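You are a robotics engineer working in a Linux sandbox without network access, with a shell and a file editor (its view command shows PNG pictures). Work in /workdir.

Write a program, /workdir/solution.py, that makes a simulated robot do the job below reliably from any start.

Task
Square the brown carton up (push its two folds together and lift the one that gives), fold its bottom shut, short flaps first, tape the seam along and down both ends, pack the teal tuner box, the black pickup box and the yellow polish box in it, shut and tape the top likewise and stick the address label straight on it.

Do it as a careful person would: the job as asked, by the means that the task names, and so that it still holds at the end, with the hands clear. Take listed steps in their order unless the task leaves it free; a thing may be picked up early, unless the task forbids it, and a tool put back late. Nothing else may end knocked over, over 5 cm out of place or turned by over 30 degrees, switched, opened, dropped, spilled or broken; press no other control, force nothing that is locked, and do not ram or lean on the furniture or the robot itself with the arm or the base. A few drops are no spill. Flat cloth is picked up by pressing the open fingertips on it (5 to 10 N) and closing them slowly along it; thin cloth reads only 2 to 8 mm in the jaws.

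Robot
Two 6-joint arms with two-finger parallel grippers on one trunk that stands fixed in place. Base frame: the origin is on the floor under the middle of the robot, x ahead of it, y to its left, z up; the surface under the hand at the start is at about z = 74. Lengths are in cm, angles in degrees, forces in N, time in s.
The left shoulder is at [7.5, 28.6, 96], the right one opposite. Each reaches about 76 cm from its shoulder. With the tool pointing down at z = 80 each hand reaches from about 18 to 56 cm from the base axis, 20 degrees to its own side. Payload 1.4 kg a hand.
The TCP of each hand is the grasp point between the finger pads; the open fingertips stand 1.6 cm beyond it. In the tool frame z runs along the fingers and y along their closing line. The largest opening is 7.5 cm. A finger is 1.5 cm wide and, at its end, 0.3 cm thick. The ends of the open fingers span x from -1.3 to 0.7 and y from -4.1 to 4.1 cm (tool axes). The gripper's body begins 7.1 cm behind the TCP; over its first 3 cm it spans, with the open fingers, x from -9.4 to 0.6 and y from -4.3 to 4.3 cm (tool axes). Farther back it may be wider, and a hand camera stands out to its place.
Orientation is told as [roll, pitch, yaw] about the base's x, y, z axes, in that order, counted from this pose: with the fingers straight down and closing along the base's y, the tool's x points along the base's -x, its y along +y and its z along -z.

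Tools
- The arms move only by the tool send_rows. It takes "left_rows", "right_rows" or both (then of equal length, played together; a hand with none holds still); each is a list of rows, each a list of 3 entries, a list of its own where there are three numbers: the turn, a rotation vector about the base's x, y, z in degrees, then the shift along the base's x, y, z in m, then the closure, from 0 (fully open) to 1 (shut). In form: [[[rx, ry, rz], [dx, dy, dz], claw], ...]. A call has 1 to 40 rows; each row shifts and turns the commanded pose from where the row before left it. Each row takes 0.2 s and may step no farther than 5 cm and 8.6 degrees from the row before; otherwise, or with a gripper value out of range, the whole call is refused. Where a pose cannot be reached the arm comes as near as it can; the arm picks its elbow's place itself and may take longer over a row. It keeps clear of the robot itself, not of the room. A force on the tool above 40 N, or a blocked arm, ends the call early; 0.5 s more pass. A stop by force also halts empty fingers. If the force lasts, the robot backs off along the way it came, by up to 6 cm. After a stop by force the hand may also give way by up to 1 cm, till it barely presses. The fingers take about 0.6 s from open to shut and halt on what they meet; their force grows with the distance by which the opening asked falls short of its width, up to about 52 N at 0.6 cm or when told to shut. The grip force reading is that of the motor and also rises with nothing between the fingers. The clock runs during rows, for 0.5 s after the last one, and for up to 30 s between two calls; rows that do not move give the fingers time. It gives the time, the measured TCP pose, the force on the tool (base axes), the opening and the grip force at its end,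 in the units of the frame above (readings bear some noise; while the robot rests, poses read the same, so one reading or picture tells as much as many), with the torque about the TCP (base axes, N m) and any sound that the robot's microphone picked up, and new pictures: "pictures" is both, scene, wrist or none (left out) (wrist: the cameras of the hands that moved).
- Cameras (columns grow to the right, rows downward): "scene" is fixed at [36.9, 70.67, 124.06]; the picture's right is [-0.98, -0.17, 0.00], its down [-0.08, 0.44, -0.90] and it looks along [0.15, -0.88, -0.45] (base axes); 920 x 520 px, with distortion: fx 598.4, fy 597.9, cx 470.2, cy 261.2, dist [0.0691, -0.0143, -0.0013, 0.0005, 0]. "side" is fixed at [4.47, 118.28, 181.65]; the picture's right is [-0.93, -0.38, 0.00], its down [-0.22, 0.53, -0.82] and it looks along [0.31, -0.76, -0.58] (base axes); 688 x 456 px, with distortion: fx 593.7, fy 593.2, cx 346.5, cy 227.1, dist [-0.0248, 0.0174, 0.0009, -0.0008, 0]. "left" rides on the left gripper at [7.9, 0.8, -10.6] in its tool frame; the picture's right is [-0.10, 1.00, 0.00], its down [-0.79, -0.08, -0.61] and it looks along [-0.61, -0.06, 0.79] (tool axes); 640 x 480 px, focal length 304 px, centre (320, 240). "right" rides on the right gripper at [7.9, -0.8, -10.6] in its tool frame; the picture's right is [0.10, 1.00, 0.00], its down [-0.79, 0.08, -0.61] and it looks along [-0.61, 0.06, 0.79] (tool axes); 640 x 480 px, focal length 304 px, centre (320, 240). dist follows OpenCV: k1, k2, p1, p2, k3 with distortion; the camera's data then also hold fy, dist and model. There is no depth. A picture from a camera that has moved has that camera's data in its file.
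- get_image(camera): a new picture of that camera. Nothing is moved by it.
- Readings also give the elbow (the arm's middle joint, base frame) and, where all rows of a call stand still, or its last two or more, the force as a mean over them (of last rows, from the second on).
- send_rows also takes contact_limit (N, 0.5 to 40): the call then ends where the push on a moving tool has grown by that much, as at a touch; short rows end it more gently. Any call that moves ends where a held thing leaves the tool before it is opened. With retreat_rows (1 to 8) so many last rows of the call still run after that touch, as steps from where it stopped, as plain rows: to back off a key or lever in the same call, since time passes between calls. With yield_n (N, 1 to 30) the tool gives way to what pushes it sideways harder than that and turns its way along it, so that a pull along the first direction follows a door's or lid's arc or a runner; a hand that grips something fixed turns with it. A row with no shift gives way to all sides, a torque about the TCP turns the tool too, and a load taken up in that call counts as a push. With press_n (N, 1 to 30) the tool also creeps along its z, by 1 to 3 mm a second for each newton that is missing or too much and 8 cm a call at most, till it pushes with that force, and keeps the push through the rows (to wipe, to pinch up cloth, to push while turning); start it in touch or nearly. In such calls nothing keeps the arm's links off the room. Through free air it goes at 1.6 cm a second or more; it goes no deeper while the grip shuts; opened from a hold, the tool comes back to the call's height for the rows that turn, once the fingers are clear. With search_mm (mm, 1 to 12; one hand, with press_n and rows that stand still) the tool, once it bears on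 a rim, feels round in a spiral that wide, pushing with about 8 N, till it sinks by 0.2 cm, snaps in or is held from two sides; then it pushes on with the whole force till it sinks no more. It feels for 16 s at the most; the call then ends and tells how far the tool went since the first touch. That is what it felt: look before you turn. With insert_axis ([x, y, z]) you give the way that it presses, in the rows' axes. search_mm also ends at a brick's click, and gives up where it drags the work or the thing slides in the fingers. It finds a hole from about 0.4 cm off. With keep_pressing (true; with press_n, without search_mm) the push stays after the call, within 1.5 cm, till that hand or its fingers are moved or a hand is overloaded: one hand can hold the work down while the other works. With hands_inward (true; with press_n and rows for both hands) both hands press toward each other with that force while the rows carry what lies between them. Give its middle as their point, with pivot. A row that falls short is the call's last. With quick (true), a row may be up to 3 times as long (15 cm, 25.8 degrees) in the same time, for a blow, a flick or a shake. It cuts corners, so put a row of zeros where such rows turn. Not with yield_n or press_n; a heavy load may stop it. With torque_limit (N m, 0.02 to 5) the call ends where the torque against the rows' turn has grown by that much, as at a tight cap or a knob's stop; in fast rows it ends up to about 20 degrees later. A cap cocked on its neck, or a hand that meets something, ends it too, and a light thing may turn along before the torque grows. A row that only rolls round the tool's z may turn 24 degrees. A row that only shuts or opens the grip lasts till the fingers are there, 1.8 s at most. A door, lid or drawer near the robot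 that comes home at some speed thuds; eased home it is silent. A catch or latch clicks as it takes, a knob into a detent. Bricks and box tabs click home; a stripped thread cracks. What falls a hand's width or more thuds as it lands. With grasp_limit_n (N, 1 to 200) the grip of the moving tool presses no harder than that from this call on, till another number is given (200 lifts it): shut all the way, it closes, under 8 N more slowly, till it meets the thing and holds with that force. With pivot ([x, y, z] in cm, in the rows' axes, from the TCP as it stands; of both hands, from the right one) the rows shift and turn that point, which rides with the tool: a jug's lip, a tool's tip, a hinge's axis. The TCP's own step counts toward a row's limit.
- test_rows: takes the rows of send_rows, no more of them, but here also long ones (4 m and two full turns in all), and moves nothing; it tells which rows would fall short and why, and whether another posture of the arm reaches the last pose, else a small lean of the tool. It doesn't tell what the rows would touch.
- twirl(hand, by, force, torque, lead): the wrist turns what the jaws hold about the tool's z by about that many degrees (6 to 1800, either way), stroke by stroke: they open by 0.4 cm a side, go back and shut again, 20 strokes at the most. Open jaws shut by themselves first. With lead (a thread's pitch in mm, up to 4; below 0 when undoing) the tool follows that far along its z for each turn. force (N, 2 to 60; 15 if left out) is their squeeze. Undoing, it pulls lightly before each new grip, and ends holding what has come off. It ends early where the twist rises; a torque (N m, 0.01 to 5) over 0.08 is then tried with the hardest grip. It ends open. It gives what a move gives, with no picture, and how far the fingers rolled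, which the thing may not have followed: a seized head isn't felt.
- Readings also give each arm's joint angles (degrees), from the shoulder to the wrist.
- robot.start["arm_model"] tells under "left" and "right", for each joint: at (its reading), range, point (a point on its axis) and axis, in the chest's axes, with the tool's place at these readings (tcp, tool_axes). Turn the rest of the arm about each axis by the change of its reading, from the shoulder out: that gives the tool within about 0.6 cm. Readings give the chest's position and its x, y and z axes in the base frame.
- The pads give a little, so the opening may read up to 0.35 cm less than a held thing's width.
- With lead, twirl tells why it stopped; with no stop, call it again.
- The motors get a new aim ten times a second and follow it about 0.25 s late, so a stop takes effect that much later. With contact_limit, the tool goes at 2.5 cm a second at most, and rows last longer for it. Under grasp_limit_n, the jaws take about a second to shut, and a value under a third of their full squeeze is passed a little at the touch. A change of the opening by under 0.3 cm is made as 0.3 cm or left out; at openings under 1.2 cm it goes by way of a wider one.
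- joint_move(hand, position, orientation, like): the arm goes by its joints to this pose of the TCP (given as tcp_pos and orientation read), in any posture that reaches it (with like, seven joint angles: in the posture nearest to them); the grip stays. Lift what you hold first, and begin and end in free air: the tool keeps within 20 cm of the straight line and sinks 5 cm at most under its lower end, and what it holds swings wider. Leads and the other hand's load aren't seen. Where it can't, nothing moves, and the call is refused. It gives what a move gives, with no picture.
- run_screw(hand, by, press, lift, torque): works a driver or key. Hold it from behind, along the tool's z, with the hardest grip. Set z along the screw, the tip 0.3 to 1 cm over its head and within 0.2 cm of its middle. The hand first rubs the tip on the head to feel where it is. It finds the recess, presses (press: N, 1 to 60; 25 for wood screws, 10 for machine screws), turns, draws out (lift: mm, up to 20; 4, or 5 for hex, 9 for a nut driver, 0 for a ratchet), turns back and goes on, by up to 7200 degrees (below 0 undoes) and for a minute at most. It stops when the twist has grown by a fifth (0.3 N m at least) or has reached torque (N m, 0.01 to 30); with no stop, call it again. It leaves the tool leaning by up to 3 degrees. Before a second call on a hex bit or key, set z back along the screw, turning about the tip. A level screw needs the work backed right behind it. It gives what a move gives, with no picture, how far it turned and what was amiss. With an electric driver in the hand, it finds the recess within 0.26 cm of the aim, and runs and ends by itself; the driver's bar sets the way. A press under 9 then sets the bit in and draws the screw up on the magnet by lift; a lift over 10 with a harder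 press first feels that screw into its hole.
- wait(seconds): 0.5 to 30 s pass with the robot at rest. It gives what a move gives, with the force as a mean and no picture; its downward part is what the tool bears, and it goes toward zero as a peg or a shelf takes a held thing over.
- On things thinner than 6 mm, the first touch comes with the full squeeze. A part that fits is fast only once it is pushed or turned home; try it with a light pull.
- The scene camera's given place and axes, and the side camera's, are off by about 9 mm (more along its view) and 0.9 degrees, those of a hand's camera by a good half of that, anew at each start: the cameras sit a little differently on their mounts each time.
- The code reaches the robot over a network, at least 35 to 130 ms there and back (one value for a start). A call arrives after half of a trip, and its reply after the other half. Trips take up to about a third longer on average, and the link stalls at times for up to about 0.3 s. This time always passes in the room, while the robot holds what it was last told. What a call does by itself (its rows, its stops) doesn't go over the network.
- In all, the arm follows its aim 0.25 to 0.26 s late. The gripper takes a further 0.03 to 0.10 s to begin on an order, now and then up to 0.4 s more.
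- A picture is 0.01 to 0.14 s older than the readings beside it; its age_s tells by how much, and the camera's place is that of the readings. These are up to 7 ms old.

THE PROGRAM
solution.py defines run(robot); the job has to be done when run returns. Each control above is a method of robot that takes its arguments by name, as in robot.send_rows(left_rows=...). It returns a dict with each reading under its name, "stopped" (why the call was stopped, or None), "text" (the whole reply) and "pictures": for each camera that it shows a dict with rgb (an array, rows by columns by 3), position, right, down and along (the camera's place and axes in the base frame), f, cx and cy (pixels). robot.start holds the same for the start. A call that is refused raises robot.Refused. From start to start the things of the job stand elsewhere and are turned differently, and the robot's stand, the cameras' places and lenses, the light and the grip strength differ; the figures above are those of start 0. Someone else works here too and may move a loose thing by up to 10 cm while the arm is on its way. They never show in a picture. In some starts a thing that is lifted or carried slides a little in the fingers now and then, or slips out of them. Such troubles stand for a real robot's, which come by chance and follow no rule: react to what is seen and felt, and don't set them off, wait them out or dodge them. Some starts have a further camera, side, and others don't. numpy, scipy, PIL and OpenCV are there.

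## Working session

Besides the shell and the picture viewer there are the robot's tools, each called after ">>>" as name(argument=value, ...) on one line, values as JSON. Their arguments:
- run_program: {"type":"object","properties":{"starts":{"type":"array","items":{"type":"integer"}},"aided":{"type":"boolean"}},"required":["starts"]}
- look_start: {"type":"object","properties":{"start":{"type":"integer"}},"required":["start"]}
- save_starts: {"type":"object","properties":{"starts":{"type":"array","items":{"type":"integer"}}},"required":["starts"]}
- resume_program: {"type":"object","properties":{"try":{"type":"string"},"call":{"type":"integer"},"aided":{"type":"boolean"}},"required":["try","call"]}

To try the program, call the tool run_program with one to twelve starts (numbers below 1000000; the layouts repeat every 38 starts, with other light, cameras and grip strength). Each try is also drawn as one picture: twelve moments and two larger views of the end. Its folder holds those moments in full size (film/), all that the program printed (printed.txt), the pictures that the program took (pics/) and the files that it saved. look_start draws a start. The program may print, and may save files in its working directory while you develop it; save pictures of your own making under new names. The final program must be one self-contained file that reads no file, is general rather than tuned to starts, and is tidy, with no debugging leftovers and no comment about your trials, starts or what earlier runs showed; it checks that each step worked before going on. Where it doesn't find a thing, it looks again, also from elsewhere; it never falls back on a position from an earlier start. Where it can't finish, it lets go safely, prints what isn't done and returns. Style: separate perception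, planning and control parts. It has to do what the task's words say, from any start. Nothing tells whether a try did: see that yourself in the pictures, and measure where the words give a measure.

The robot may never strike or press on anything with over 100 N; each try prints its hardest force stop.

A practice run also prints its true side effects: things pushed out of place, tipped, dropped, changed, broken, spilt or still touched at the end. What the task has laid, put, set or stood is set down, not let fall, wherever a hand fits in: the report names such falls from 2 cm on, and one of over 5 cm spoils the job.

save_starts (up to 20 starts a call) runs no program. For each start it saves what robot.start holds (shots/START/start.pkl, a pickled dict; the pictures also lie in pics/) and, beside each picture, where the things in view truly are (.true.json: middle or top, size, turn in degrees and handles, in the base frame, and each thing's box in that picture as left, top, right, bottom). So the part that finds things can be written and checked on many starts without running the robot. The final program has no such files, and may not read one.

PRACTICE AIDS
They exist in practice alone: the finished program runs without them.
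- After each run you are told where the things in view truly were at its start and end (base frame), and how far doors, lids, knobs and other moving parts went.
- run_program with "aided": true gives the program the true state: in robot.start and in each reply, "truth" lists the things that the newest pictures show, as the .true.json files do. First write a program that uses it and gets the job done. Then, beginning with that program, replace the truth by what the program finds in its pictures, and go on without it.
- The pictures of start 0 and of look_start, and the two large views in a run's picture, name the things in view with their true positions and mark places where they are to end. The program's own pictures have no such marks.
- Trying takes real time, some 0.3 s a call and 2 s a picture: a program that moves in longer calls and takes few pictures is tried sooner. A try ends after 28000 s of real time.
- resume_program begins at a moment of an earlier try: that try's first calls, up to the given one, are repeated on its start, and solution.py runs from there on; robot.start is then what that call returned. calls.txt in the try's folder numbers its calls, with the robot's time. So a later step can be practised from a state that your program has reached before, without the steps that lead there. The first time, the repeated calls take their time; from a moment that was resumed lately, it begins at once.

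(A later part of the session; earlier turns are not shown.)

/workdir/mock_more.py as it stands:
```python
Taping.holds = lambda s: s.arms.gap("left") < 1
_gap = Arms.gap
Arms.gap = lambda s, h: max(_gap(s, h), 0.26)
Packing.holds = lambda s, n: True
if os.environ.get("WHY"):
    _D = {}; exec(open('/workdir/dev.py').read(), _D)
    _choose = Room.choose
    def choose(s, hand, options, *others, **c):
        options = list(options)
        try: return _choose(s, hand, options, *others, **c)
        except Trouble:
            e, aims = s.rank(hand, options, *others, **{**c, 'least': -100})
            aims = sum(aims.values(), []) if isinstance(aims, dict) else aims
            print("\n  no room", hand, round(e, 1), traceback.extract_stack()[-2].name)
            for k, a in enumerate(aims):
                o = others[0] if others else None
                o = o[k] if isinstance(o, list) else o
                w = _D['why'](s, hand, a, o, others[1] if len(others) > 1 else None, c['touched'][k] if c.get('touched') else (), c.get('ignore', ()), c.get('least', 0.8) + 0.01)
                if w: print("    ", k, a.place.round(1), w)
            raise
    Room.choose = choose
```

```bash
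cd /workdir; cat src/d_things.py src/e_things.py; sed -n 1,60p src/f2_asquare.py
```

```text
# ---------------------------------------------------------------- the things' shapes

CARTON, GUN, LABEL = "brown carton", "tape gun", "address label"
CARD = 0.34
FLAP = 8.1
WALL_HALF = vec(11.17, 8.17)
HINGE_HEIGHT = (4.7, 5.1)
SHUT_HEIGHT = HINGE_HEIGHT[1] + CARD / 2
OPEN_HEIGHT = HINGE_HEIGHT[1] + FLAP
UPRIGHT, SHORT_BENT, FAR_BENT, HALF_SHUT, SHUT = FLAP_STATES = (0, 0), (48, 0), (85, (0, 40)), (85, (48, 39)), (90, 90)
LEFT_FOLD, CREASE, RIGHT_FOLD = -11.0, 11.0, 27.0
FLAT_CARTON = Block(Pose(((LEFT_FOLD + RIGHT_FOLD) / 2, 0, 0.6)), (RIGHT_FOLD - LEFT_FOLD, 2 * OPEN_HEIGHT, 1.2))


class Carton:
    """The opened carton. Its frame lies in the middle of the walls, x along the seam and z toward the upper end.
    With shear, the long wall on the side of y is ahead of the other."""

    def __init__(self, pose, shear=0.0, below=OPEN_HEIGHT):
        self.pose, self.shear, self.below = pose, shear, below

    @property
    def ground(self):
        return self.pose @ Pose(-Z * self.below)

    @property
    def stands(self):
        return self.pose.R[2, 2] > 0.7

    def faced(self):
        """The same standing carton, its frame turned so that x leads away from the robot and to the left."""
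        return Carton(self.pose @ Pose(R=turn(Z, 180 * (abs(wrap(self.pose.yaw - 75)) > 90))), self.shear, self.below)

    def wall(self, axis, side):
        """Frame in the middle of a wall, y upward and z out of it. Axis 0 has the short walls."""
        skew = turn(Z, -self.shear)
        middle, out = (X * side * WALL_HALF[0], skew @ X * side) if axis == 0 else (skew @ Y * side * WALL_HALF[1], Y * side)
        return self.pose @ Pose(middle, np.column_stack([np.cross(Z, out), Z, out]))

    def flap(self, axis, side, angle):
        """Frame on an upper flap's hinge, y along the flap and z out of its outer face."""
        return self.wall(axis, side) @ Pose(Y * HINGE_HEIGHT[axis], turn(X, -angle))

    def flap_block(self, axis, side, angle):
        return Block(self.flap(axis, side, angle) @ Pose((0, FLAP / 2, 0)), (2 * WALL_HALF[1 - axis] - 2 * CARD, FLAP, CARD))

    def wall_block(self, axis, side):
        """A wall, with its lower flap while that is open."""
        low = min(self.below, HINGE_HEIGHT[axis] + FLAP)
        return Block(self.wall(axis, side) @ Pose(Y * (HINGE_HEIGHT[axis] - low) / 2), (2 * WALL_HALF[1 - axis], HINGE_HEIGHT[axis] + low, CARD))

    def blocks(self, short=0.0, long=0.0):
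        """Walls and upper flaps, these folded in by the given angles (one for both, or one for each side)."""
        return [block for axis, angles in enumerate((short, long)) for side, angle in zip((1, -1), np.broadcast_to(angles, 2))
                for block in (self.wall_block(axis, side), self.flap_block(axis, side, angle))]

    def hull(self, above=OPEN_HEIGHT):
        size = 2 * WALL_HALF + CARD + (2 * WALL_HALF[1] * abs(math.sin(math.radians(self.shear))), 0)
        return Block(self.pose @ Pose((0, 0, (above - self.below) / 2)), (*size, above + self.below))


def flap_height(angle):
    """How high over the carton's middle a long flap reaches."""
    return SHUT_HEIGHT + FLAP * max(0, math.cos(math.radians(angle)))


def standing(frame, below, shear=0.0):
    """The carton as it stands on a level frame."""
    return Carton(frame @ Pose(Z * below), shear, below)


def lying(frame, shear=0.0):
    """The carton as it lies on its front wall, its middle over a level frame. Its bottom is the upper end."""
    return Carton(frame @ Pose(Z * (WALL_HALF[1] * math.cos(math.radians(shear)) + CARD / 2), turn(X, 90)), shear)


def standing_forms(below, flaps):
    """The forms in which to look for the standing carton; with both ends open it may be sheared."""
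    loose = below == OPEN_HEIGHT and np.hstack(flaps).min() < 20
    return [(functools.partial(standing, below=below), shear, flaps) for shear in ((3, 16) if loose else (0,))]


LYING_FORMS = [(lying, shear, UPRIGHT) for shear in (4, 18, 32)]
TURNING_FORMS = standing_forms(SHUT_HEIGHT, UPRIGHT) + standing_forms(OPEN_HEIGHT, SHUT)

ROLL = vec(3.7, 0.9, 0.0)
ROLLER = vec(14.15, -5.05, 0.0)
ROLLER_RADIUS = 1.2
GUN_WIDTH = 5.8
GUN_WEIGHT = 3.0
GUN_MIDDLE = vec(0.5, -1.0, 0.0)
HANDLE_Y = -1.7
GUN_BALLS = np.array([(*(ROLL + turn(Z, a) @ X * 3.3 + Z * z), 2.1) for a in range(0, 360, 45) for z in (-1, 1)]
                     + [(x, HANDLE_Y, 0, 1.7) for x in (-14, -11.5, -9, -6.5, -4)]
                     + [(x, y, z, 1.3) for x, y in ((14.15, -5.05), (12.7, -2.8), (10.5, -4)) for z in (-1.6, 1.6)])
GUN_BLOCKS = [Drum(Pose(ROLL - Z * 0.2), (10.8, 10.8, 5.4)), Block(Pose((11.8, -3.6, -0.2)), (7.2, 5.4, 5.4)),
              Block(Pose((2, -2.5, -2.4)), (12, 5, 1)), Block(Pose((-8.7, HANDLE_Y, 0)), (13, 2.1, 3.0))]

BOXES = {"teal tuner box": vec(11.0, 5.5, 4.0), "black pickup box": vec(11.5, 5.0, 3.5), "yellow polish box": vec(8.5, 4.0, 3.5)}
LABEL_SIZE = vec(11.4, 7.6, 0.02)
LABEL_HEIGHT = 7.5
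FEEDER = Block(Pose((2.8, 0, -3.8)), (10.8, 11.6, 7.4))
LEAFLET = Block(Pose(R=turn(Y, 30)) @ Pose((0.2, 0, 15.4)), (0.4, 42, 30))


# ---------------------------------------------------------------- perception: how the things look, and where they lie

def ring(middle, radius, spacing=1.0):
    count = max(6, int(2 * math.pi * radius / spacing))
    return np.array([middle + turn(Z, 360 * k / count) @ X * radius for k in range(count + 1)])


def line(*corners, spacing=1.0):
    corners = np.array(corners, float)
    legs = [np.linspace(a, b, max(1, round(np.linalg.norm(b - a) / spacing)), endpoint=False) for a, b in zip(corners, corners[1:])]
    return np.vstack(legs + [corners[-1:]])


def flat_carton_shape():
    """The flat carton's upper layer; the frame lies on the table under the middle of the front wall."""
    shape = Shape()
    shape.curve(line((-11, -4.7, 0.6), (-11, 4.7, 0.6))).curve(line((27, -5.1, 1.2), (27, 5.1, 1.2)))
    for s in (1, -1):
        shape.curve(line((-10.7, s * 4.7, 0.6), (-10.7, s * 12.8, 0.6), (4.7, s * 12.8, 1.2), (4.7, s * 5.1, 1.2), spacing=1.2))
        shape.curve(line((5.3, s * 5.1, 1.2), (5.3, s * 13.2, 1.2), (26.7, s * 13.2, 1.2), (26.7, s * 5.1, 1.2), spacing=1.2))
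    return shape.paint([(x, y, 1.0) for x in np.linspace(-9, 25, 8) for y in (-11, -4, 4, 11)], "card")


def gun_shape():
    top, shape = Z * 2.5, Shape()
    shape.blocks = [Block(Pose(ROLL), (7.6, 7.6, 4.8)), Block(Pose(ROLL, turn(Z, 45)), (7.6, 7.6, 4.8))]
    for middle, radius in ((ROLL, 5.4), (ROLL, 3.7), (ROLLER, ROLLER_RADIUS)):
        shape.curve(ring(middle + top, radius))
    for middle, radius, tint in ((ROLL, 4.6, "tape"), (ROLL, 2.4, "red"), (ROLLER, 0.5, "dark")):
        shape.paint(ring(middle + top, radius, 1.5)[1:], tint)
    return shape.solid(Block(Pose((-8.7, HANDLE_Y, 0)), (12.7, 2.0, 2.7)), "red")


def label_shape():
    return Shape().solid(Block(Pose(), LABEL_SIZE), "white", 0.8)


class Thing:
    """Something that lies level: its looks, the space it takes, the height of its frame, and the headings that it may have."""

    def __init__(self, shape, blocks, height, headings):
        self.shape, self.blocks, self.height, self.headings = shape, blocks or shape.blocks, TABLE_Z + height, headings


THINGS = {CARTON: Thing(flat_carton_shape(), [FLAT_CARTON], 0, range(-150, -29, 3)),
          GUN: Thing(gun_shape(), GUN_BLOCKS, GUN_WIDTH / 2, range(0, 360, 8)),
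          LABEL: Thing(label_shape().solid(FEEDER, "dark", 1.3), None, LABEL_HEIGHT, range(0, 360, 12)),
          **{name: Thing(Shape().solid(Block(Pose(), size), tint, 0.8), None, size[2] / 2, range(0, 180, 12))
             for (name, size), tint in zip(BOXES.items(), ("teal", "dark", "yellow"))}}
SOUND_FIT = 0.2
SOUND_CARTON = 0.1
SOUND_LABEL = 0.05
TAPE_CONTRAST = 0.12
MAP_STEP = 0.6
MAP_PLACES = np.stack(np.meshgrid(np.arange(8, 85, MAP_STEP), np.arange(-62, 58, MAP_STEP), [0], indexing="ij"), axis=-1)[:, :, 0]


def level_maps(views, height):
    """Seen from above at a height: how well the views agree on each tint, and on an edge in each direction."""
    tints, edges, seen = 0, 0, 2.0
    for view in views:
        pixels = view.project(MAP_PLACES + Z * height)
        tint = view.read(view.tints(), slice(None), pixels).astype(np.float32)
        tints, seen = tints + tint, seen + tint.any(axis=0)
        layers = []
        for k in range(EDGE_TURNS):
            run = view.project(MAP_PLACES + Z * height + turn(Z, 180 * k / EDGE_TURNS) @ X / 10) - pixels
            layers.append(view.read(view.edges(1), edge_turn(run), pixels))
        edges = edges + np.array(layers, np.float32)
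    return tints / seen, edges / seen


def sightings(thing, views, table, count):
    """The likeliest poses of a thing anywhere on the table, from how its top matches the views."""
    shape = thing.shape
    top = shape.rims[:, 2].max()
    tints, edges = level_maps(views, thing.height + top - 0.2)
    rims, spots = shape.rims[:, 2] > top - 1.3, shape.spots[:, 2] > top - 1.3
    reach = int(np.linalg.norm(shape.rims[:, :2], axis=1).max() / MAP_STEP) + 2
    tints = np.array([tint - cv2.blur(tint, (2 * reach, 2 * reach)) for tint in tints])
    layers = np.pad(np.concatenate([edges, tints / 2]), ((0, 0), (reach, reach), (reach, reach)))
    rows, columns = MAP_PLACES.shape[:2]
    scores = np.zeros((len(thing.headings), rows, columns), np.float32)
    for score, heading in zip(scores, thing.headings):
        runs = shape.runs[rims] @ turn(Z, heading).T
        kinds = np.r_[np.rint(np.arctan2(runs[:, 1], runs[:, 0]) / np.pi * EDGE_TURNS) % EDGE_TURNS, EDGE_TURNS + shape.tints[spots]]
        cells = np.rint(np.vstack([shape.rims[rims], shape.spots[spots]]) @ turn(Z, heading).T / MAP_STEP) + reach
        for kind, (i, j, _) in zip(kinds.astype(int), cells.astype(int)):
            score += layers[kind, i:i + rows, j:j + columns]
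    scores[:, table.distances(MAP_PLACES + Z * (TABLE_Z - 5)) > -1] = -np.inf
    for _ in range(count):
        k, i, j = np.unravel_index(scores.argmax(), scores.shape)
        yield Pose(MAP_PLACES[i, j] + Z * thing.height, turn(Z, thing.headings[k]))
        scores[:, max(0, i - 5):i + 6, max(0, j - 5):j + 6] = -np.inf


def find(thing, views, table, screens=()):
    """The pose of a thing that the views bear out best, or None."""
    best, found = SOUND_FIT, None
    for guess in sightings(thing, views, table, 6):
        fit = Fit(thing.shape, best_views(thing.shape, guess, views, 6), screens)
        pose = fit.search(guess, 1, 8)
        edges, tints = fit.agreement(pose)
        if edges > best and tints > -0.2:
            best, found = edges, pose
        if best > 1.5 * SOUND_FIT:
            break
    return found


def find_table(views):
    """The table's top, from its near edge and its right end."""
    edges, xs, ys = level_maps(views, TABLE_Z)[1], MAP_PLACES[:, 0, 0], MAP_PLACES[0, :, 1]
    near = xs[np.argmax(edges[EDGE_TURNS // 2][:, np.abs(ys) < 40].mean(axis=1) - 100 * ((xs < 12) | (xs > 42)))]
    right = ys[np.argmax(edges[0][(xs > near) & (xs < near + 45)].mean(axis=0) - 100 * (ys > -35))]
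    return Block(Pose((near + 50, right + 100, TABLE_Z - 20)), (100, 200, 40))


def find_leaflet(views, table):
    """The pose of the foot of the instruction board that leans behind the carton."""
    shape, guess = Shape().solid(LEAFLET, "white", 1.5), Pose((table.corners()[0, 0] + 38, 0, TABLE_Z))
    return Fit(shape, best_views(shape, guess, views, 8)).search(guess, 14, 26)


def carton_shape(carton, short=0.0, long=0.0):
    shape = Shape()
    for block in carton.blocks(short, long):
        shape.solid(block, None, 1.5)
    return shape


def fit_flaps(carton, pose, views, flaps, screens):
    """The angles of the upper flaps, by axis and side, starting from the expected ones."""
    flaps = np.array([np.broadcast_to(angles, 2) for angles in flaps], float)
    for axis, k in itertools.product((1, 0), (0, 1)):
        others = [block.on(pose) for n, block in enumerate(carton.blocks(*flaps)) if n != 4 * axis + 2 * k + 1]

        def score(angle):
            shape = Shape().solid(carton.flap_block(axis, 1 - 2 * k, angle), None, 1.5)
            return Fit(shape, views, others + screens).scores(pose, level=1)[0] - abs(angle - flaps[axis, k]) / 12

        flaps[axis, k] = max(range(-6, 94, 3), key=score)
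    return flaps


def fit_carton(forms, guess, views, screens, reach, swing):
    """Fits the best of some forms of the carton: how it stands or lies on a level frame, its shear (0 if it is rigid) and its flaps.
    Returns that frame, the carton, its flaps, and how well the views bear them out."""
    def fit(build, shear, flaps):
        return Fit(carton_shape(build(Pose(), shear=shear), *flaps), views, screens)

    firsts = [(*fit(*form).polish(fit(*form).search(guess, reach, swing)), form) for form in forms]
    _, pose, (build, shear, flaps) = max(firsts, key=lambda item: item[0])
    for step in (4, 0, 2, 1) if shear else (0,):
        if not step:
            flaps = fit_flaps(build(Pose(), shear=shear), pose, views, flaps, screens)
        _, pose, shear = max(((*fit(build, near, flaps).polish(pose, ((0, 0.25), (0, 0.1))), near) for near in {shear, shear - step, shear + step}),
                             key=lambda item: item[0])
    return pose, build(pose, shear=shear), flaps, fit(build, shear, flaps).agreement(pose)[0]


def tape_places(carton):
    """Frames along the track of the tape, y across it and z out of the card: up one end, along the seam and down the other."""
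    top = [carton.pose @ Pose((along, 0, SHUT_HEIGHT)) for along in np.linspace(-10.1, 10.1, 9)]
    ends = [[carton.pose @ Pose((side * (WALL_HALF[0] + CARD / 2), 0, height), turn(Y, 90 * side)) for height in (1.1, 2.7, 4.2)]
            for side in (-1, 1)]
    return ends[0] + top + ends[1][::-1]


def tape_contrasts(carton, view):
    """For each place on the tape's track, by how much more orange it is than the card beside it; zero where it is not seen."""
    red, blue, _ = view.chroma(cv2.blur(view.rgb, (3, 3)))
    orange, contrasts = (red - blue)[None], []
    for place in tape_places(carton):
        sides = [place(np.array([[(along, side * (off + more), 0) for along in (-0.5, 0, 0.5) for more in (0, 0.4, 0.8)] for off in (1.0, 3.1)]))
                 for side in (1, -1) if unit(view.pose.p - place.p) @ place.R[:, 2] > 0.25]
        steps = [np.median(view.read(orange, 0, view.project(strips)), axis=1) @ (1, -1) for strips in sides if view.sees(strips).all()]
        contrasts.append(np.mean(steps) if steps else 0.0)
    return np.array(contrasts)


# ---------------------------------------------------------------- planning: squaring the carton

SHORT_WALL = RIGHT_FOLD - CREASE
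TIP_HEIGHTS = (0.9, 1.15, 0.65, 1.0)
OVERBENT = -45
CLEAR_OF_ROBOT = (22.5, 20.5, 18.3)
OVERRUN = 2.5
FOLD_GRIPS = sorted((abs(offset) / 12 + abs(tilt - 12) / 80, offset, tilt) for offset in (0, -2, 2, -3.6, 3.6) for tilt in (0, 12, 24, 36))


def under_middle(flat, shear):
    """From the frame of the lying tube's front wall to that under its middle."""
    return flat @ Pose(X * WALL_HALF[1] * math.sin(math.radians(shear)))


def drag_stages(found, flat, x, y, tilt, twist):
    """A hand's aims: its fingertips press on the flat carton and draw it along the table."""
    def aim(frame, z, down=0, ahead=0):
        axes = frame.R @ turn(X, tilt) @ turn(Z, twist) @ tool_axes(-Z, -Y)
        return Aim.at(frame(x, y, z), axes, vec(0.7, 0, 1.6), unit(flat.p - found.p) * ahead - Z * down, 2.5)

    return {"above": [aim(found, 8)], "near": [aim(found, 2.2)],
            "drag": [aim(found, 1.0), aim(found, 0.8, 7), aim(found, 0.8, 7, 3), aim(flat, 0.8, 7, 3), aim(flat, 0.8, 7)],
            "off": [aim(flat, 1.2), aim(flat, 9)]}


def plan_drag(room, found, flat):
    return {hand: room.choose(hand, ((abs(tilt - 12) / 40 + abs(y - 3) / 10 + abs(twist) / 60, drag_stages(found, flat, x, y, tilt, twist * SIDE[hand]))
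                                     for tilt in (12, 0, 24) for y in (3, 7, 10) for twist in (0, -25, 25)),
                              ignore=(CARTON, "table"), least=0.0, enough=2.0) for hand, x in (("left", -5), ("right", 21))}


def stop_stages(flat, slide, offset, tilt, swing):
    """The shut left hand's aims: leaning outward, its tip backs the left fold and later shoves the carton along."""
    def aim(x, z, lean=30, ahead=0, down=0, share=0.0):
        axes = flat.R @ turn(Z, -swing) @ turn(X, tilt) @ turn(Y, -lean) @ tool_axes(-Z, -Y)
        corner = vec(0.7 if tilt or swing else -0.3, 0, 1.6)
        return Aim.at(flat(LEFT_FOLD + slide * share + x, offset, z), axes, corner, flat.R @ vec(ahead, 0, -down), 0.0)

    backing = aim(-0.3, 0, down=7)
    return {"above": [aim(-1.2, 8)], "beside": [aim(-0.9, 0.45)], "squeeze": [aim(-0.3, 0.35), backing], "pop": [backing],
            "raise": [backing, aim(-0.3, 0.7, 31, 3), aim(-0.3, 1.3, 33, 8), aim(-0.3, 1.3, 35, 8, share=0.36), aim(-0.3, 1.3, 39, 8, share=0.72),
                      aim(-0.3, 1.0, 43, 8, share=1), aim(-0.3, 0.7, 43, 8, share=1)],
            "leave": [aim(-2, 2.5, 45, share=1), aim(-8, 9, 40, share=1), aim(-14, 17, 30, share=1)]}


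def lift_stages(flat, slide, offset, tilt, tip, shear=0):
    """The open right hand's aims: the tip of its outer finger squeezes and lifts the right fold, then both fingers bend it over."""
    def aim(x, z, lean=18, squeeze=0, down=0, share=0.0, pitch=0.0, deep=0.0):
        axes = flat.R @ turn(X, tilt + pitch * max(0, 25 - tilt)) @ turn(Y, lean) @ tool_axes(-Z, -Y)
        corner = vec(0.7 if tilt or pitch else -0.3, -FULL_GAP / 2, 1.6 - deep)
        push = unit(vec(LEFT_FOLD - x, 0, -z)) * squeeze - Z * down
        return Aim.at(flat(x + slide * share, offset, z), axes, corner, flat.R @ push, FULL_GAP)

    def arc(angle, lean, squeeze=0, down=0, share=1.0, pitch=1.0, deep=0.0):
        x, _, z = vec(CREASE + 0.1, 0, CARD) + turn(Y, -angle) @ X * SHORT_WALL
        return aim(x, z, lean, squeeze, down, share, pitch, deep)
```

```bash
cd /workdir; cat src/x_dev.py; cat exp/e41.py exp/all.py; cat cv.sh; ls runs | tail -10; ls runs/089_start14
```

```text
# ---- development helpers (not part of the final program)
import time, pickle, os, sys, traceback
np.set_printoptions(precision=1, suppress=True, linewidth=200)
_LOG = open("log.txt", "w")
def log(*a):
    print(*[round(float(x), 2) if isinstance(x, (float, np.floating)) else x for x in a], file=_LOG, flush=True)
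_KINDS = {c.__name__: c for c in (Pose, Block, Drum, Aim, ArmModel, Carton)}
def plain(o):
    if type(o).__name__ in _KINDS: return {"__k": type(o).__name__, **{k: plain(v) for k, v in vars(o).items()}}
    if isinstance(o, dict): return {k: plain(v) for k, v in o.items()}
    if isinstance(o, (list, tuple)): return type(o)(plain(v) for v in o)
    return o
def unplain(o):
    if isinstance(o, dict) and "__k" in o:
        r = object.__new__(_KINDS[o["__k"]]); vars(r).update({k: unplain(v) for k, v in o.items() if k != "__k"}); return r
    if isinstance(o, dict): return {k: unplain(v) for k, v in o.items()}
    if isinstance(o, (list, tuple)): return type(o)(unplain(v) for v in o)
    return o
def _data(o): return {k: plain(v) for k, v in vars(o).items() if k not in ("robot", "room", "arms", "eyes", "reply", "random", "views") and not isinstance(v, Skill) and not callable(v) or isinstance(v, Pose)}
def _parts(job): return dict(job=job, arms=job.arms, room=job.room, eyes=job.eyes, **{k: v for k, v in vars(job).items() if isinstance(v, Skill)})
class Spy:
    def __init__(s, robot):
        s.robot, s.start, s.Refused, s.n, s.truth, s.arms, s.wall, s.offset = robot, robot.start, robot.Refused, 0, {}, None, None, np.zeros(3)
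        s.take(robot.start); s.dump = open("replies.pkl", "wb"); s.shots = open("shots.pkl", "wb"); s.pics = 0
    def take(s, r):
        for t in r.get("truth", []) or []:
            s.truth[t["name"]] = dict(t, n=s.n)
            if t["name"].endswith("wall"): s.axis = np.array(t["axis"]); s.wall = round(180 - t["now"], 1) if "back" in t["name"] else t["now"]
    def get_image(s, **k):
        r = s.robot.get_image(**k); s.n += 1; s.take(r); return r
    def wait(s, **k):
        s.n += 1; return s.robot.wait(**k)
    def send_rows(s, **k):
        r = s.robot.send_rows(**k); s.n += 1; s.take(r)
        pickle.dump((s.n, {a: b for a, b in r.items() if a != "pictures"}, dict(s.truth)), s.dump); s.dump.flush()
        line = f"#{s.n} t{r['t']:.0f}"
        for h in SIDE:
            if h + "_rows" in k:
                P = s.arms.models[h].tool(np.delete(np.array(r[h + "_joint angles"], float), 2))
                line += f" {h[0]} {P(FINGERTIP)} F{np.linalg.norm(r[h + '_force']):.0f} g{r[h + '_finger_gap']}"
        extra = [l[:160] for l in r["text"].split("\n") if l and not l.startswith(("t:", "left_", "right_", "chest", "left joints", "right joints", "truth", "stops so far"))]
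        log(line, "w", s.wall, r["stopped"] or "", *extra)
        return r
    def carton(s):
        c = s.truth["brown carton"]; ey = -unit(s.axis); ex = turn(Z, c["yaw"]) @ X; ex = unit(ex - ey * (ex @ ey)); ez = np.cross(ex, ey)
        w = math.radians(s.wall)
        return Pose(np.array(c["centre"]) + s.offset + ez * (0.17 + 8 * math.sin(w)) + ex * 8 * math.cos(w), np.column_stack([ex, -ez, ey]))
    def state(s, cam="scene"):
        if cam: s.get_image(camera=cam)
        T = s.truth
        if "brown carton" not in T or s.wall is None: return
        K = s.carton(); now = lambda end: [round(T.get(f"brown carton {w} {end} flap", {}).get("now", -99)) for w in ("left", "right", "front", "back")]
        log("   TRUE", K.p, round(K.yaw % 180, 1), "up", round(math.degrees(math.acos(np.clip(K.R[2, 2], -1, 1)))), "wall", s.wall, "B", now("bottom"), "T", now("top"))
def watch(cls, name, after=None, before=None):
    f = getattr(cls, name)
    def g(self, *a, **k):
        if before: before(self, *a, **k)
        r = f(self, *a, **k)
        if after: after(self, r, *a, **k)
        return r
    setattr(cls, name, g)
def watch_fn(name, after):
    f = globals()[name]
    def g(*a, **k):
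        t = time.process_time(); r = f(*a, **k); after(r, time.process_time() - t, *a, **k); return r
    globals()[name] = g
TRUE_NAMES = {CARTON: ("brown carton", 0, 360), GUN: ("red tape gun", 0, 360), LABEL: ("address label", 90, 360), **{n: (n, 0, 180) for n in BOXES}}
def rig(robot, resume=None):
    spy = Spy(robot); job = Job(spy); spy.arms = job.arms
    if resume:
        state = pickle.load(open("/workdir/runs/" + resume + ".pkl", "rb")); spy.n, spy.offset = state["n"], state["offset"]; spy.truth = {**state["truth"], **spy.truth}
        for k, o in _parts(job).items(): vars(o).update(unplain(state.get(k, {})))
    def shot(arms, v, *a, **k):
        pickle.dump(dict(n=spy.n, hand=v.hand, readings=v.readings, gap=v.gap, balls=v.balls, f=v.f, centre=v.centre, errors=arms.models[v.hand].errors,
                         jpg=cv2.imencode(".png", v.rgb)[1] if spy.n < 0 else None, truth=dict(spy.truth), offset=spy.offset), spy.shots); spy.shots.flush()
    watch(Arms, "look", shot)
    def noted(eyes, r, name, pose):
        tn, dy, per = TRUE_NAMES[name]; t = spy.truth.get(tn)
        if t: log("   note", name, pose.p[:2], round(pose.yaw), "err", (pose.p - t["centre"] - spy.offset)[:2], round(wrap(pose.yaw - t["yaw"] - dy, per), 1))
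    watch(Eyes, "note", noted)
    watch(Eyes, "grasp_on", lambda eyes, r, name, hand, grasp: log("   in hand: roller off", (grasp @ r.inv())(ROLLER) - ROLLER, "turn", (grasp @ r.inv()).yaw))
    watch(Eyes, "label", lambda eyes, r: log("   label seen", r and (eyes.carton.pose.inv()(r.p), round(wrap(r.yaw - eyes.carton.pose.yaw, 180), 1))))
    def surveyed(eyes, r):
        d = [eyes.places[n].p - spy.truth[t[0]]["centre"] for n, t in TRUE_NAMES.items() if t[0] in spy.truth]
        if d: spy.offset = np.median(d, axis=0) * (1, 1, 0)
        log("   offset", spy.offset, "table", eyes.table.corners()[0, :2], [np.round(m.errors[:6], 1) for m in eyes.arms.models.values()])
    watch(Eyes, "survey", surveyed)
    watch_fn("find_leaflet", lambda r, t, views, table: pickle.dump((dict(leaflet=(r.p, r.R), table=table.corners()[0, :2]), spy.truth), open("world.pkl", "wb")))
    def fitted(r, t, forms, guess, views, *a):
        K = r[1].pose; log("   SEEN", K.p, round(K.yaw % 180, 1), "shear", r[1].shear, r[2].astype(int).ravel(), "agree", r[3], "views", len(views), "cpu", t); spy.state(None)
    watch_fn("fit_carton", fitted)
    def mishap(job):
        e = sys.exc_info()[1]; log("!  MISHAP", e, [f"{f.name}:{f.lineno}" for f in traceback.extract_tb(e.__traceback__)[1:]]); spy.state()
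    watch(Job, "let_go", before=mishap)
    watch(Eyes, "tape", lambda eyes, r: (log("   TAPE", np.max(CONTRASTS, axis=0).round(2).tolist(), "views", len(CONTRASTS)), CONTRASTS.clear()))
    CONTRASTS = []; watch_fn("tape_contrasts", lambda r, t, *a: CONTRASTS.append(r))
    watch(Fit, "agreement", lambda fit, r, pose: spy.n > 70 and len(fit.shape.spots) and log("   agree", np.round(np.array(r) * 100)))
    return spy, job
TRIES = 3
def play(spy, job, steps):
    for step in steps.split():
        pickle.dump(dict({k: _data(o) for k, o in _parts(job).items()}, n=spy.n, offset=spy.offset, truth=spy.truth), open(f"{step}.pkl", "wb"))
        log("==", step, "from call", spy.n, "cpu", round(time.process_time()))
        try: job.do(getattr(job, step.rstrip("2")), TRIES)
        except Trouble as e:
            log("!! TROUBLE", e, [f"{f.name}:{f.lineno}" for f in traceback.extract_tb(e.__traceback__)[1:]]); print("trouble in", step, e); spy.state(); return False
        except Exception:
            log(traceback.format_exc()); raise
    pickle.dump(dict({k: _data(o) for k, o in _parts(job).items()}, n=spy.n, offset=spy.offset, truth=spy.truth), open("end.pkl", "wb"))
    log("== end from call", spy.n, "cpu", round(time.process_time())); print("all done"); return True
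ALL = "look_round square_up stand_up fold tape turn_over pack fold2 tape2 label tidy_up"
DETAIL = False
def hooks(spy, job):
    watch(Squaring, "spread", lambda s, r: (log("   spread", r), spy.state()))
    watch_fn("plan_clamp", lambda r, t, *a: log("   clamp", *[np.round(10 * unit(a[3].push) @ a[3].pose.R) for a in r[0].values()], "->", r[1].pose.p[:2], round(r[1].pose.yaw), "cpu", t))
    watch_fn("plan_shift", lambda r, t, room, c, goal: log("   shift", r[0], c.pose.p[:2], round(c.pose.yaw), "->", r[2].pose.p[:2], round(r[2].pose.yaw), "tool z", r[1]["about"][0].pose.R[:, 2], "cpu", t))
    watch_fn("plan_standing_up", lambda r, t, room, c, goal: log("   rear", r[0], c.pose.p[:2], round(c.pose.yaw + 180), "->", r[2].pose.p[:2], round(r[2].pose.yaw), "tool z", r[1]["about"][0].pose.R[:, 2], "cpu", t))
    watch_fn("plan_swing", lambda r, t, *a: log("   swing", r[1](ROLL)[:2], round(r[1].yaw), "cpu", t))
    watch_fn("plan_work_place", lambda r, t, *a: log("   bench", r.p[:2], round(r.yaw), "cpu", t))
    for name in ("span", "far_flap", "near_flap", "hold_down"):
        watch(Folding, name, lambda s, r, *a, name=name: (log("   after", name, *[s.arms.miss(h) for h in SIDE]), spy.state()))
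    watch(Taping, "stroke", lambda s, r, aims, **k: (log("   stroke miss", s.eyes.carton.pose.R.T @ s.arms.miss("left"), "R", s.eyes.carton.pose.R.T @ s.arms.miss("right"), "felt", s.eyes.carton.pose.R.T @ s.arms.felt("left")), spy.state() if DETAIL else 0))
    watch(Packing, "put_in", lambda s, r, name, aims: name in spy.truth and log("   in carton", name, s.eyes.carton.pose.inv()(spy.truth[name]["centre"] + spy.offset), spy.truth[name].get("tilt")))
    def label(s, r, *a):
        spy.get_image(camera="scene"); t = spy.truth.get("address label"); K = s.eyes.carton.pose
        if t: log("   label", K.inv()(t["centre"] + spy.offset), wrap(t["yaw"] + 90 - K.yaw, 180), t.get("tilt"))
    for name in ("peel", "lay", "press"): watch(Labelling, name, label)
def run(robot):
    spy, job = rig(robot); hooks(spy, job); play(spy, job, ALL)
#!/bin/bash
# cv.sh RUN START FROMSTEP [TOSTEP]: compact log
f=/workdir/runs/$1_start$2/log.txt
awk -v a="== $3 " -v b="== $4 " 'index($0,a)==1{p=1} index($0,b)==1&&b!="==  "{if(p)exit} p' $f | grep -v "agree \[" | { if [ -z "$ALL" ]; then grep -v "^#"; else cat; fi; } | cut -c1-${W:-170}
087_start14
088_start14
089_start0
089_start14
089_start21
089_start29
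089_start34
089_start37
089_start8
089_start9
calls.txt
end.pkl
film
film.png
fold.pkl
fold2.pkl
label.pkl
log.txt
look_round.pkl
pack.pkl
pics
printed.txt
replies.pkl
shots.pkl
solution.py
square_up.pkl
stand_up.pkl
tape.pkl
tape2.pkl
tidy_up.pkl
turn_over.pkl
world.pkl
```

```bash
cd /workdir; cat dev.py | head -80; cat m.sh; wc -l mock.py mock_more.py; cat ed.py
```

```text
# offline helpers
import json, pickle, glob, os, sys
for _f in ('a_kin','b_body','c_calib','c_view','d_things','e_fit','e_things','f_plan','f2_asquare','f2_flaps','f2_gun','f2_clamp','f2_boxes','g_ctl','g_eyes'): exec(open(f'/workdir/src/{_f}.py').read())
np.set_printoptions(precision=2, suppress=True, linewidth=200)
def load(path):
    d=json.load(open(path[:-4]+'.json')); d['rgb']=cv2.imread(path)[:,:,::-1].copy(); return d
def campose(d):
    M=np.array([d['right'],d['down'],d['along']],float).T
    return Pose(d['position'],Rotation.from_matrix(M).as_matrix())
def proj(d,pts,P=None):
    P=P or campose(d); c=P.inv()(np.asarray(pts,float))
    return np.stack([d['f']*c[...,0]/c[...,2]+d['cx'],d['f']*c[...,1]/c[...,2]+d['cy']],-1)
def truth(i):
    th={}
    for f in glob.glob(f'/workdir/shots/{i}/pics/*.true.json'):
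        for t in json.load(open(f))['things']: th[t['name']]=t
    return th
def draw(im,uv,col=(255,0,0),closed=True):
    cv2.polylines(im,[np.round(np.asarray(uv)*16).astype(np.int32)],closed,col,1,cv2.LINE_AA,4)
def save(im,name='/workdir/pics/m.png'): cv2.imwrite(name,im[:,:,::-1])
def grid(ims,cols,w=None):
    if w: ims=[cv2.resize(i,(w,int(i.shape[0]*w/i.shape[1])),interpolation=cv2.INTER_AREA) for i in ims]
    h=max(i.shape[0] for i in ims); ww=max(i.shape[1] for i in ims); rows=(len(ims)+cols-1)//cols
    M=np.zeros((rows*h,cols*ww,3),np.uint8)
    for k,i in enumerate(ims): M[(k//cols)*h:(k//cols)*h+i.shape[0],(k%cols)*ww:(k%cols)*ww+i.shape[1]]=i
    return M
CAL35 = {"left": [1.13, 0.67, -0.4, -1.34, -0.39, 0.25, -0.31, -0.08, -0.2, 0.37, 0.11, 0.01, -0.06, -0.95], "right": [-0.48, 0.64, 0.02, 1.0, 1.12, -4.56, 0.05, 0.21, 0.12, 0.08, 0.16, -0.14, -0.4, -1.23]}
def replies(run):
    f=open(f'/workdir/runs/{run}/replies.pkl','rb'); out=[]
    while True:
        try: out.append(pickle.load(f))
        except EOFError: return out
def projd(d,pts):
    c=campose(d).inv()(np.asarray(pts,float))
    return cv2.projectPoints(c,np.zeros(3),np.zeros(3),np.array([[d['f'],0,d['cx']],[0,d.get('fy',d['f']),d['cy']],[0,0,1]]),np.array(d.get('dist',[0]*5),float))[0][:,0]
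def why(room, hand, aim, other=None, load=None, touched=(), ignore=(), lim=2):
    if joint_margin(hand, aim.pose) < -50: return 'far'
    p = aim.posture(hand, load); pts, rad = p.outline[:, :3], p.outline[:, 3]
    g = {f'{n}'[:6]+str(k): (b.distances(pts) - rad) for n, bs in list(room.blocks.items()) + [('t',touched)] if n not in ignore for k, b in enumerate(bs)}
    g = {n: (round(float(d.min()), 1), int(d.argmin())) for n, d in g.items() if d.min() < lim}
    if joint_margin(hand, aim.pose)<5*lim: g['q']=p.q.round().astype(int).tolist()
    if ball_gap(p.front, p.upper_arm) - 1.5<lim: g['own']=round(ball_gap(p.front, p.upper_arm) - 1.5, 1)
    if other and ball_gap(p.bulk, other.bulk)<lim: g['other']=round(ball_gap(p.bulk, other.bulk), 1)
    return g
def true_carton(T):
    c = T["brown carton"]; w = [t for n, t in T.items() if n.endswith("wall")]
    w = T.get("brown carton left wall") or w[0]
    ey = -unit(w["axis"]); ang = 180 - w["now"] if "back" in w["name"] else w["now"]
    ex = turn(Z, c["yaw"]) @ X; ex = unit(ex - ey * (ex @ ey)); ez = np.cross(ex, ey); a = math.radians(ang)
    return Pose(np.array(c["centre"]) + ez * (0.17 + 8 * math.sin(a)) + ex * 8 * math.cos(a), np.column_stack([ex, -ez, ey]))
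def tool_of(r, h): return ArmModel(h, CAL35[h]).tool(np.delete(np.array(r[h + "_joint angles"], float), 2))
STARTS69=(1,3,8,12,14,21,23,28,29,33,34,37)
def survey(run):
    data,T=pickle.load(open(f'/workdir/runs/{run}/survey.pkl','rb')); fs=sorted(glob.glob(f'/workdir/runs/{run}/pics/*.png'))
    fs=[f for f in fs if not os.path.basename(f).startswith('000') and f.endswith(('left.png','right.png'))][:len(data)]
    return [View(h,dict(rgb=cv2.imread(f)[:,:,::-1],f=ff,cx=c[0]+.5,cy=c[1]+.5),q,7.5,ArmModel(h),(),31) for (h,q,ff,c),f in zip(data,fs)],T

def calibrated(s,run='069'):
    V,T=survey(f'{run}_start{s}'); e,poses,pts=pickle.load(open(f'/workdir/runs/{run}_start{s}/cal.pkl','rb'))
    for v,(p,R) in zip(V,poses): v.pose=Pose(p,R); v.mask(ArmModel(v.hand,e[v.hand]))
    return V,T,{h:ArmModel(h,e[h]) for h in e},pts

def overlay(v,shape,pose,zoom=None,size=400,screens=()):
    r,sp=shape.shown(v,pose,screens); P=v.project(pose(shape.rims[r])); ok=v.sees(pose(shape.rims[r]))
    Q=P[ok] if ok.sum()>3 else P; c=np.clip((Q.min(0)+Q.max(0))/2,0,(640,480)); half=min(320,(Q.max(0)-Q.min(0)).max()/2+12); k=size/2/half
    im=np.where(v.free[...,None]>0,v.rgb,v.rgb//2+np.uint8([0,0,90]))
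    im=cv2.warpAffine(im,np.array([[k,0,size/2-k*c[0]],[0,k,size/2-k*c[1]]]),(size,size),flags=cv2.INTER_CUBIC)
    for p in (P-c)*k+size/2: cv2.circle(im,tuple(np.rint(np.clip(p,-999,9999)*4).astype(int).tolist()),4,(0,255,0),-1,cv2.LINE_AA,2)
    return im

def ortho(V,P,xr,yr,res=0.1,stat=np.nanmedian):
    xs,ys=np.meshgrid(np.arange(*xr,res),np.arange(yr[1],yr[0],-res)); G=P(np.stack([xs,ys,xs*0],-1)); st=[]
    for v in V:
        uv=v.project(G).astype(np.float32); ok=cv2.remap(v.free,uv[...,0],uv[...,1],0)>0; im=cv2.remap(v.rgb,uv[...,0],uv[...,1],1).astype(np.float32); im[~ok]=np.nan; st.append(im)
    import warnings; warnings.simplefilter('ignore')
    return np.nan_to_num(stat(st,0)).astype(np.uint8)
def gridl(im,xr,yr,res,step=2):
    for x in range(int(np.ceil(xr[0]/step))*step,int(xr[1]),step):
        u=int((x-xr[0])/res); im[:6,u]=255; cv2.putText(im,str(x),(u-6,18),0,.35,(255,255,255))
    for y in range(int(np.ceil(yr[0]/step))*step,int(yr[1]),step):
#!/bin/bash
# mock on two cores: m.sh [layouts...]
cd /workdir; export OMP_NUM_THREADS=1
if [ $# = 0 ]; then A=h0; B=h1; else A=""; B=""; k=0; for i in "$@"; do if [ $((k%2)) = 0 ]; then A="$A $i"; else B="$B $i"; fi; k=$((k+1)); done; fi
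M=a python3 mock.py $A > /tmp/a.txt 2>&1 &
if [ -n "$B" ]; then M=b python3 mock.py $B > /tmp/b.txt 2>&1; else : > /tmp/b.txt; fi; wait
cat /tmp/a.txt /tmp/b.txt | grep -v "^trouble in\|^all done" | sed 's/all done//; s/trouble in \([a-z_0-9]*\) .*/\1/' | tr -d '"' | sed -z 's/\n    robot time/ t/g' | cut -c1-260
  40 mock.py
  21 mock_more.py
  61 total
def sub(path, old, new, n=1):
    path = '/workdir/src/' + path + '.py' if '/' not in path and '.' not in path else path
    s = open(path).read(); assert s.count(old) >= 1, (path, old[:80]); open(path, 'w').write(s.replace(old, new) if n == 0 else s.replace(old, new, n))
def between(path, a, b, new):
    path = '/workdir/src/' + path + '.py'
    s = open(path).read(); i = s.index(a); j = s.index(b, i) if b else len(s); open(path, 'w').write(s[:i] + new + s[j:])
def app(path, new): open('/workdir/src/' + path + '.py', 'a').write(new)
```

```bash
cd /workdir; cat mock.py mock_more.py; tail -n +80 dev.py; for s in 14 8 29 37; do echo "== $s"; grep -E "^== tape|heard|TAPE|in hand|MISHAP" runs/089_start$s/log.txt | sed -E 's/^(#[0-9]+).*heard:? ?/\1 /' | tr '\n' ';' | cut -c1-2500; echo; done
```

```text
#!/usr/bin/env python3
# dry run of solution.py without physics or pictures: mock.py LAYOUT...   (eyes return what is expected)
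import sys, os, pickle, numpy as np, time, glob, json
D = {}; exec(open('/workdir/dev.py').read(), D)
work = f'/tmp/mock{os.environ.get("M", "")}'; os.makedirs(work, exist_ok=True); os.chdir(work)
for lay in (D['FULL'] if sys.argv[1] == 'all' else D['FULL'][int(sys.argv[1][1])::2] if sys.argv[1][0] == 'h' else map(int, sys.argv[1:])):
    G = {'__name__': 'solution'}; exec(compile(open('/workdir/solution.py').read(), 'solution.py', 'exec'), G)
    Pose, from_rpy, to_rpy, from_rotvec, inverse, Block = (G[k] for k in 'Pose from_rpy to_rpy from_rotvec inverse Block'.split())
    r = pickle.load(open(f'/workdir/shots/{lay}/start.pkl', 'rb')); W = {k: Pose(v.p, v.R) if hasattr(v, 'R') else v for k, v in D['layout'](lay).items()}
    class Robot:
        class Refused(Exception): pass
        def __init__(s):
            s.r = dict(r, truth=[], stopped=None, text='', pictures={}); s.start = dict(s.r); s.width = {'left': 0, 'right': 0}
            s.P = {h: Pose(r[h + '_tcp_pos'], from_rpy(r[h + '_orientation'])) for h in ('left', 'right')}
        def send_rows(s, **k):
            for h in s.P:
                rows = k.get(h + '_rows')
                if not rows: continue
                assert 1 <= len(rows) <= 40
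                for w, d, c in rows:
                    assert np.linalg.norm(w) <= 8.6 and np.linalg.norm(d) <= 0.05 and 0 <= c <= 1
                    s.P[h] = Pose(s.P[h].p + 100 * np.array(d), from_rotvec(w) @ s.P[h].R)
                n = len(rows)
                s.r.update({h + '_tcp_pos': list(s.P[h].p), h + '_orientation': list(to_rpy(s.P[h].R)), h + '_joint angles': list(np.insert(inverse(h, s.P[h]), 2, 0)), h + '_finger_gap': round(7.5 * (1 - c), 2)})
            s.r['t'] += 0.2 * n + 0.6
            return dict(s.r)
        def get_image(s, camera): return dict(s.r, pictures={camera: dict(rgb=np.zeros((480, 640, 3), np.uint8), f=304, cx=320, cy=240)})
        def wait(s, **k): return dict(s.r)
    SHEAR = [int(os.environ['SHEAR'])] if 'SHEAR' in os.environ else []
    e = W.get('table', (W['tape gun'].p[0] - 20, W['tape gun'].p[1] - 77))
    G.update(match_features=lambda v: None, calibrate=lambda v, m: {h: G['ArmModel'](h) for h in G['SIDE']}, find_table=lambda v: Block(Pose((e[0] + 50, e[1] + 100, 54)), (100, 200, 40)),
             find_leaflet=lambda v, t: W.get('leaflet', Pose((e[0] + 41, e[1] + 49, 74))), find=lambda th, *a: W[[n for n, t in G['THINGS'].items() if t is th][0]],
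             tape_contrasts=lambda *a: np.ones(15), fit_carton=lambda forms, guess, *a: (guess, forms[0][0](guess, shear=SHEAR.pop() if SHEAR and len(forms) == 2 else 0), np.array([np.broadcast_to(x, 2) for x in forms[0][2]], float), 1))
    G['Eyes'].grasp_on = lambda s, name, hand, grasp: grasp; G['Eyes'].label = lambda s: [s.look_at(h, s.carton.pose(0, 0, 5.3), 28, drop=65) for h in G['SIDE']] and s.carton.pose
    G['Eyes'].locate = lambda s, name, views: s.places[name]
    G['Arms'].pose = lambda s, h: s.aim[h].pose if h in getattr(s, 'aim', {}) else s.models[h].tool(s.readings(h))
    G['Squaring'].spread = lambda s: 36.4; G['Carrying'].spread = lambda s: 22.3
    exec(open('/workdir/mock_more.py').read(), G)
    t = time.time(); R = Robot(); print(lay, end=' '); G['run'](R); print('    robot time', round(R.r['t'] - r['t']), 'cpu', round(time.time() - t), [l for l in open('log.txt') if l.startswith('!!')], flush=True)
    os.rename('log.txt', f'log{lay}.txt')
Taping.holds = lambda s: s.arms.gap("left") < 1
_gap = Arms.gap
Arms.gap = lambda s, h: max(_gap(s, h), 0.26)
Packing.holds = lambda s, n: True
if os.environ.get("WHY"):
    _D = {}; exec(open('/workdir/dev.py').read(), _D)
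    _choose = Room.choose
    def choose(s, hand, options, *others, **c):
        options = list(options)
        try: return _choose(s, hand, options, *others, **c)
        except Trouble:
            e, aims = s.rank(hand, options, *others, **{**c, 'least': -100})
            aims = sum(aims.values(), []) if isinstance(aims, dict) else aims
            print("\n  no room", hand, round(e, 1), traceback.extract_stack()[-2].name)
            for k, a in enumerate(aims):
                o = others[0] if others else None
                o = o[k] if isinstance(o, list) else o
                w = _D['why'](s, hand, a, o, others[1] if len(others) > 1 else None, c['touched'][k] if c.get('touched') else (), c.get('ignore', ()), c.get('least', 0.8) + 0.01)
                if w: print("    ", k, a.place.round(1), w)
            raise
    Room.choose = choose
    for y in range(int(np.ceil(yr[0]/step))*step,int(yr[1]),step):
        u=int((yr[1]-y)/res)-1; im[u,:6]=255; cv2.putText(im,str(y),(8,u+3),0,.35,(255,255,255))
    return im
def layout(i):
    """true poses of a layout; table and leaflet from a survey where there is one"""
    T=truth(i)
    for run in sorted(glob.glob(f'/workdir/runs/*_start{i}/survey.pkl')): T={**pickle.load(open(run,'rb'))[1],**T}
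    worlds=[pickle.load(open(p,'rb')) for p in sorted(glob.glob(f'/workdir/runs/*_start{i}/world.pkl'))[:1]]
    for F,t in worlds: T={**t,**T}
    f=lambda n,z,dy=0: Pose((*T[n]['centre'][:2],TABLE_Z+z),turn(Z,T[n]['yaw']+dy)) if n in T else None
    W={CARTON:f('brown carton',0),GUN:f('red tape gun',2.9),LABEL:f('address label',7.5,90),**{n:f(n,BOXES[n][2]/2) for n in BOXES}}
    p=f'/workdir/runs/069_start{i}/found.pkl'
    for F in [pickle.load(open(p,'rb'))] if os.path.exists(p) else [w[0] for w in worlds]: W['leaflet']=Pose(*F['leaflet']); W['table']=F['table']
    return W

def room_of(W):
    room=Room()
    for n in THINGS: room.put(n,W[n])
    e=W.get('table',(W[GUN].p[0]-20,W[GUN].p[1]-77)); room.bound(Block(Pose((e[0]+50,e[1]+100,54)),(100,200,40)),W.get('leaflet',Pose((e[0]+41,e[1]+49,74))),W[GUN]); return room
FULL=[i for i in range(38) if all(layout(i)[n] is not None for n in THINGS)]
def state(run, step):
    G={}; exec(open('/workdir/src/x_dev.py').read().split('def _data')[0].replace('open("log.txt", "w")','None'), globals())
    return unplain(pickle.load(open(f'/workdir/runs/{run}/{step}.pkl','rb')))
def tools(run, step, n):
    M=state(run,step)['arms']['models']; r=[x for x in replies(run) if x[0]==n][0][1]
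    return {h:M[h].tool(np.delete(np.array(r[h+'_joint angles'],float),2)) for h in SIDE}, r

def shots(run):
    f=open(f'/workdir/runs/{run}/shots.pkl','rb'); out=[]
    files=[p for p in sorted(glob.glob(f'/workdir/runs/{run}/pics/*.png')) if p.endswith(('left.png','right.png')) and not os.path.basename(p).startswith('000')]
    while True:
        try: out.append(pickle.load(f))
        except EOFError: return list(zip(out[::-1], files[::-1]))[::-1]
def view_of(d, p):
    return View(d['hand'], dict(rgb=cv2.imread(p)[:,:,::-1], f=d['f'], cx=d['centre'][0]+.5, cy=d['centre'][1]+.5), d['readings'], d['gap'], ArmModel(d['hand'], d['errors']), d['balls'])
== 14
!  MISHAP the far flap is caught ['fold:2694', 'fold:2325', 'g:2818', 'far_flap:2370'];== tape from call 173 cpu 50;   in hand: roller off [ 0.7 -0.5 -0. ] turn -1.46;#202 rip;#203 rip;#205 rip;#208 snap, rip;#209 snap;#213 rip;#214 rip;#215 snap;   TAPE [0.8, 0.88, 1.03, 0.97, 0.01, 0.01, 1.0, 0.0, 0.02, 0.02, 0.02, 0.02, 0.25, 0.24, 0.27] views 6;!  MISHAP the tape does not lie along the whole seam and down both ends ['tape:2707'];   in hand: roller off [ 0.3  0.2 -0. ] turn 0.95;#281 rip;#282 rip;#286 rip;#287 rip;#289 rip, rip, rip, rip;#290 rip, rip, rip;#294 rip;#295 rip;#296 snap;   TAPE [0.58, 0.71, 0.89, 0.98, 0.97, 1.0, 0.99, 1.02, 1.0, 1.04, 1.04, 1.07, 0.18, 0.21, 0.27] views 4;== tape2 from call 436 cpu 85;   in hand: roller off [0.1 0.2 0. ] turn 0.87;#455 rip;#456 rip;#458 rip;#459 rip;#461 rip, rip, rip, rip;#462 rip, rip, rip, rip;#466 rip;#467 rip;#468 snap;   TAPE [0.18, 0.27, 0.53, 0.98, 0.97, 1.0, 1.01, 1.0, 1.01, 1.02, 1.03, 1.02, 0.4, 0.37, 0.37] views 4;

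== 8
== tape from call 137 cpu 42;   in hand: roller off [0. 0. 0.] turn 0.0;#166 rip;#167 rip;#169 rip;#170 rip;#172 rip, rip, rip;#173 rip, rip, rip;#178 rip;#179 rip;#180 snap;   TAPE [0.5, 0.56, 0.72, 1.01, 0.97, 0.99, 0.96, 0.97, 0.98, 0.98, 1.0, 1.0, 0.19, 0.14, 0.17] views 5;== tape2 from call 297 cpu 66;   in hand: roller off [0. 0. 0.] turn 0.0;#317 rip;#318 rip;#321 rip;#322 rip;#324 rip, rip, rip;#325 rip, rip, rip;#330 rip;#331 rip;#332 snap;   TAPE [0.31, 0.45, 0.63, 0.94, 0.96, 0.96, 0.98, 0.97, 0.99, 0.99, 0.99, 1.0, 0.33, 0.3, 0.3] views 7;

== 29
== tape from call 117 cpu 33;   in hand: roller off [0.3 0.6 0. ] turn 2.26;#144 rip;#145 rip;#148 rip;#149 rip;#151 rip, rip, rip, rip;#152 rip, rip, rip;#156 rip;#157 rip;#158 snap;   TAPE [0.22, 0.31, 0.45, 0.98, 0.98, 0.96, 0.99, 0.97, 0.96, 0.98, 0.98, 1.01, 0.15, 0.11, 0.21] views 4;!  MISHAP the tape does not lie along the whole seam and down both ends ['tape:2707'];   in hand: roller off [ 0.3 -0.4  0. ] turn -1.16;!  MISHAP the left or right arm was stopped ['tape:2704', 'tape:2504', 'g:2818', 'stroke:2489', 'move:1880', 'play:1864'];!  MISHAP the flaps do not go down ['tape:2702', 'g:2818', 'hold_down:2403'];

== 37
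== tape from call 152 cpu 48;   in hand: roller off [0. 0. 0.] turn 0.0;#183 rip;#184 rip;#187 rip;#188 rip;#190 rip, rip, rip, rip;#191 rip, rip, rip, rip;#195 rip;#196 rip;#197 snap;   TAPE [0.21, 0.28, 0.39, 0.94, 0.91, 0.92, 0.94, 0.94, 0.91, 0.92, 0.93, 0.94, 0.18, 0.14, 0.2] views 4;== tape2 from call 311 cpu 73;   in hand: roller off [0. 0. 0.] turn 0.0;   TAPE [0.03, 0.05, 0.0, 0.0, 0.02, 0.02, 0.03, 0.06, 0.07, 0.07, 0.01, 0.05, 0.04, 0.02, 0.25] views 6;!  MISHAP the tape does not lie along the whole seam and down both ends ['tape:2707'];   in hand: roller off [0.1 0.  0. ] turn -0.0;#393 rip;#394 rip;#397 rip;#398 rip;#400 rip, rip, rip, rip;#401 rip, rip, rip;#405 rip;#406 rip;#407 snap, rip, snap;   TAPE [0.5, 0.55, 0.54, 0.91, 0.9, 0.92, 0.93, 0.94, 0.92, 0.91, 0.93, 0.94, 0.4, 0.36, 0.35] views 4;!  MISHAP the label does not lie straight on the carton ['label:2738'];!  MISHAP the carton is not as it should be ['label:2729', 'standing:2117', 'inspect:2101'];!  MISHAP the carton is not as it should be ['label:2729', 'standing:2117', 'inspect:2101'];
```

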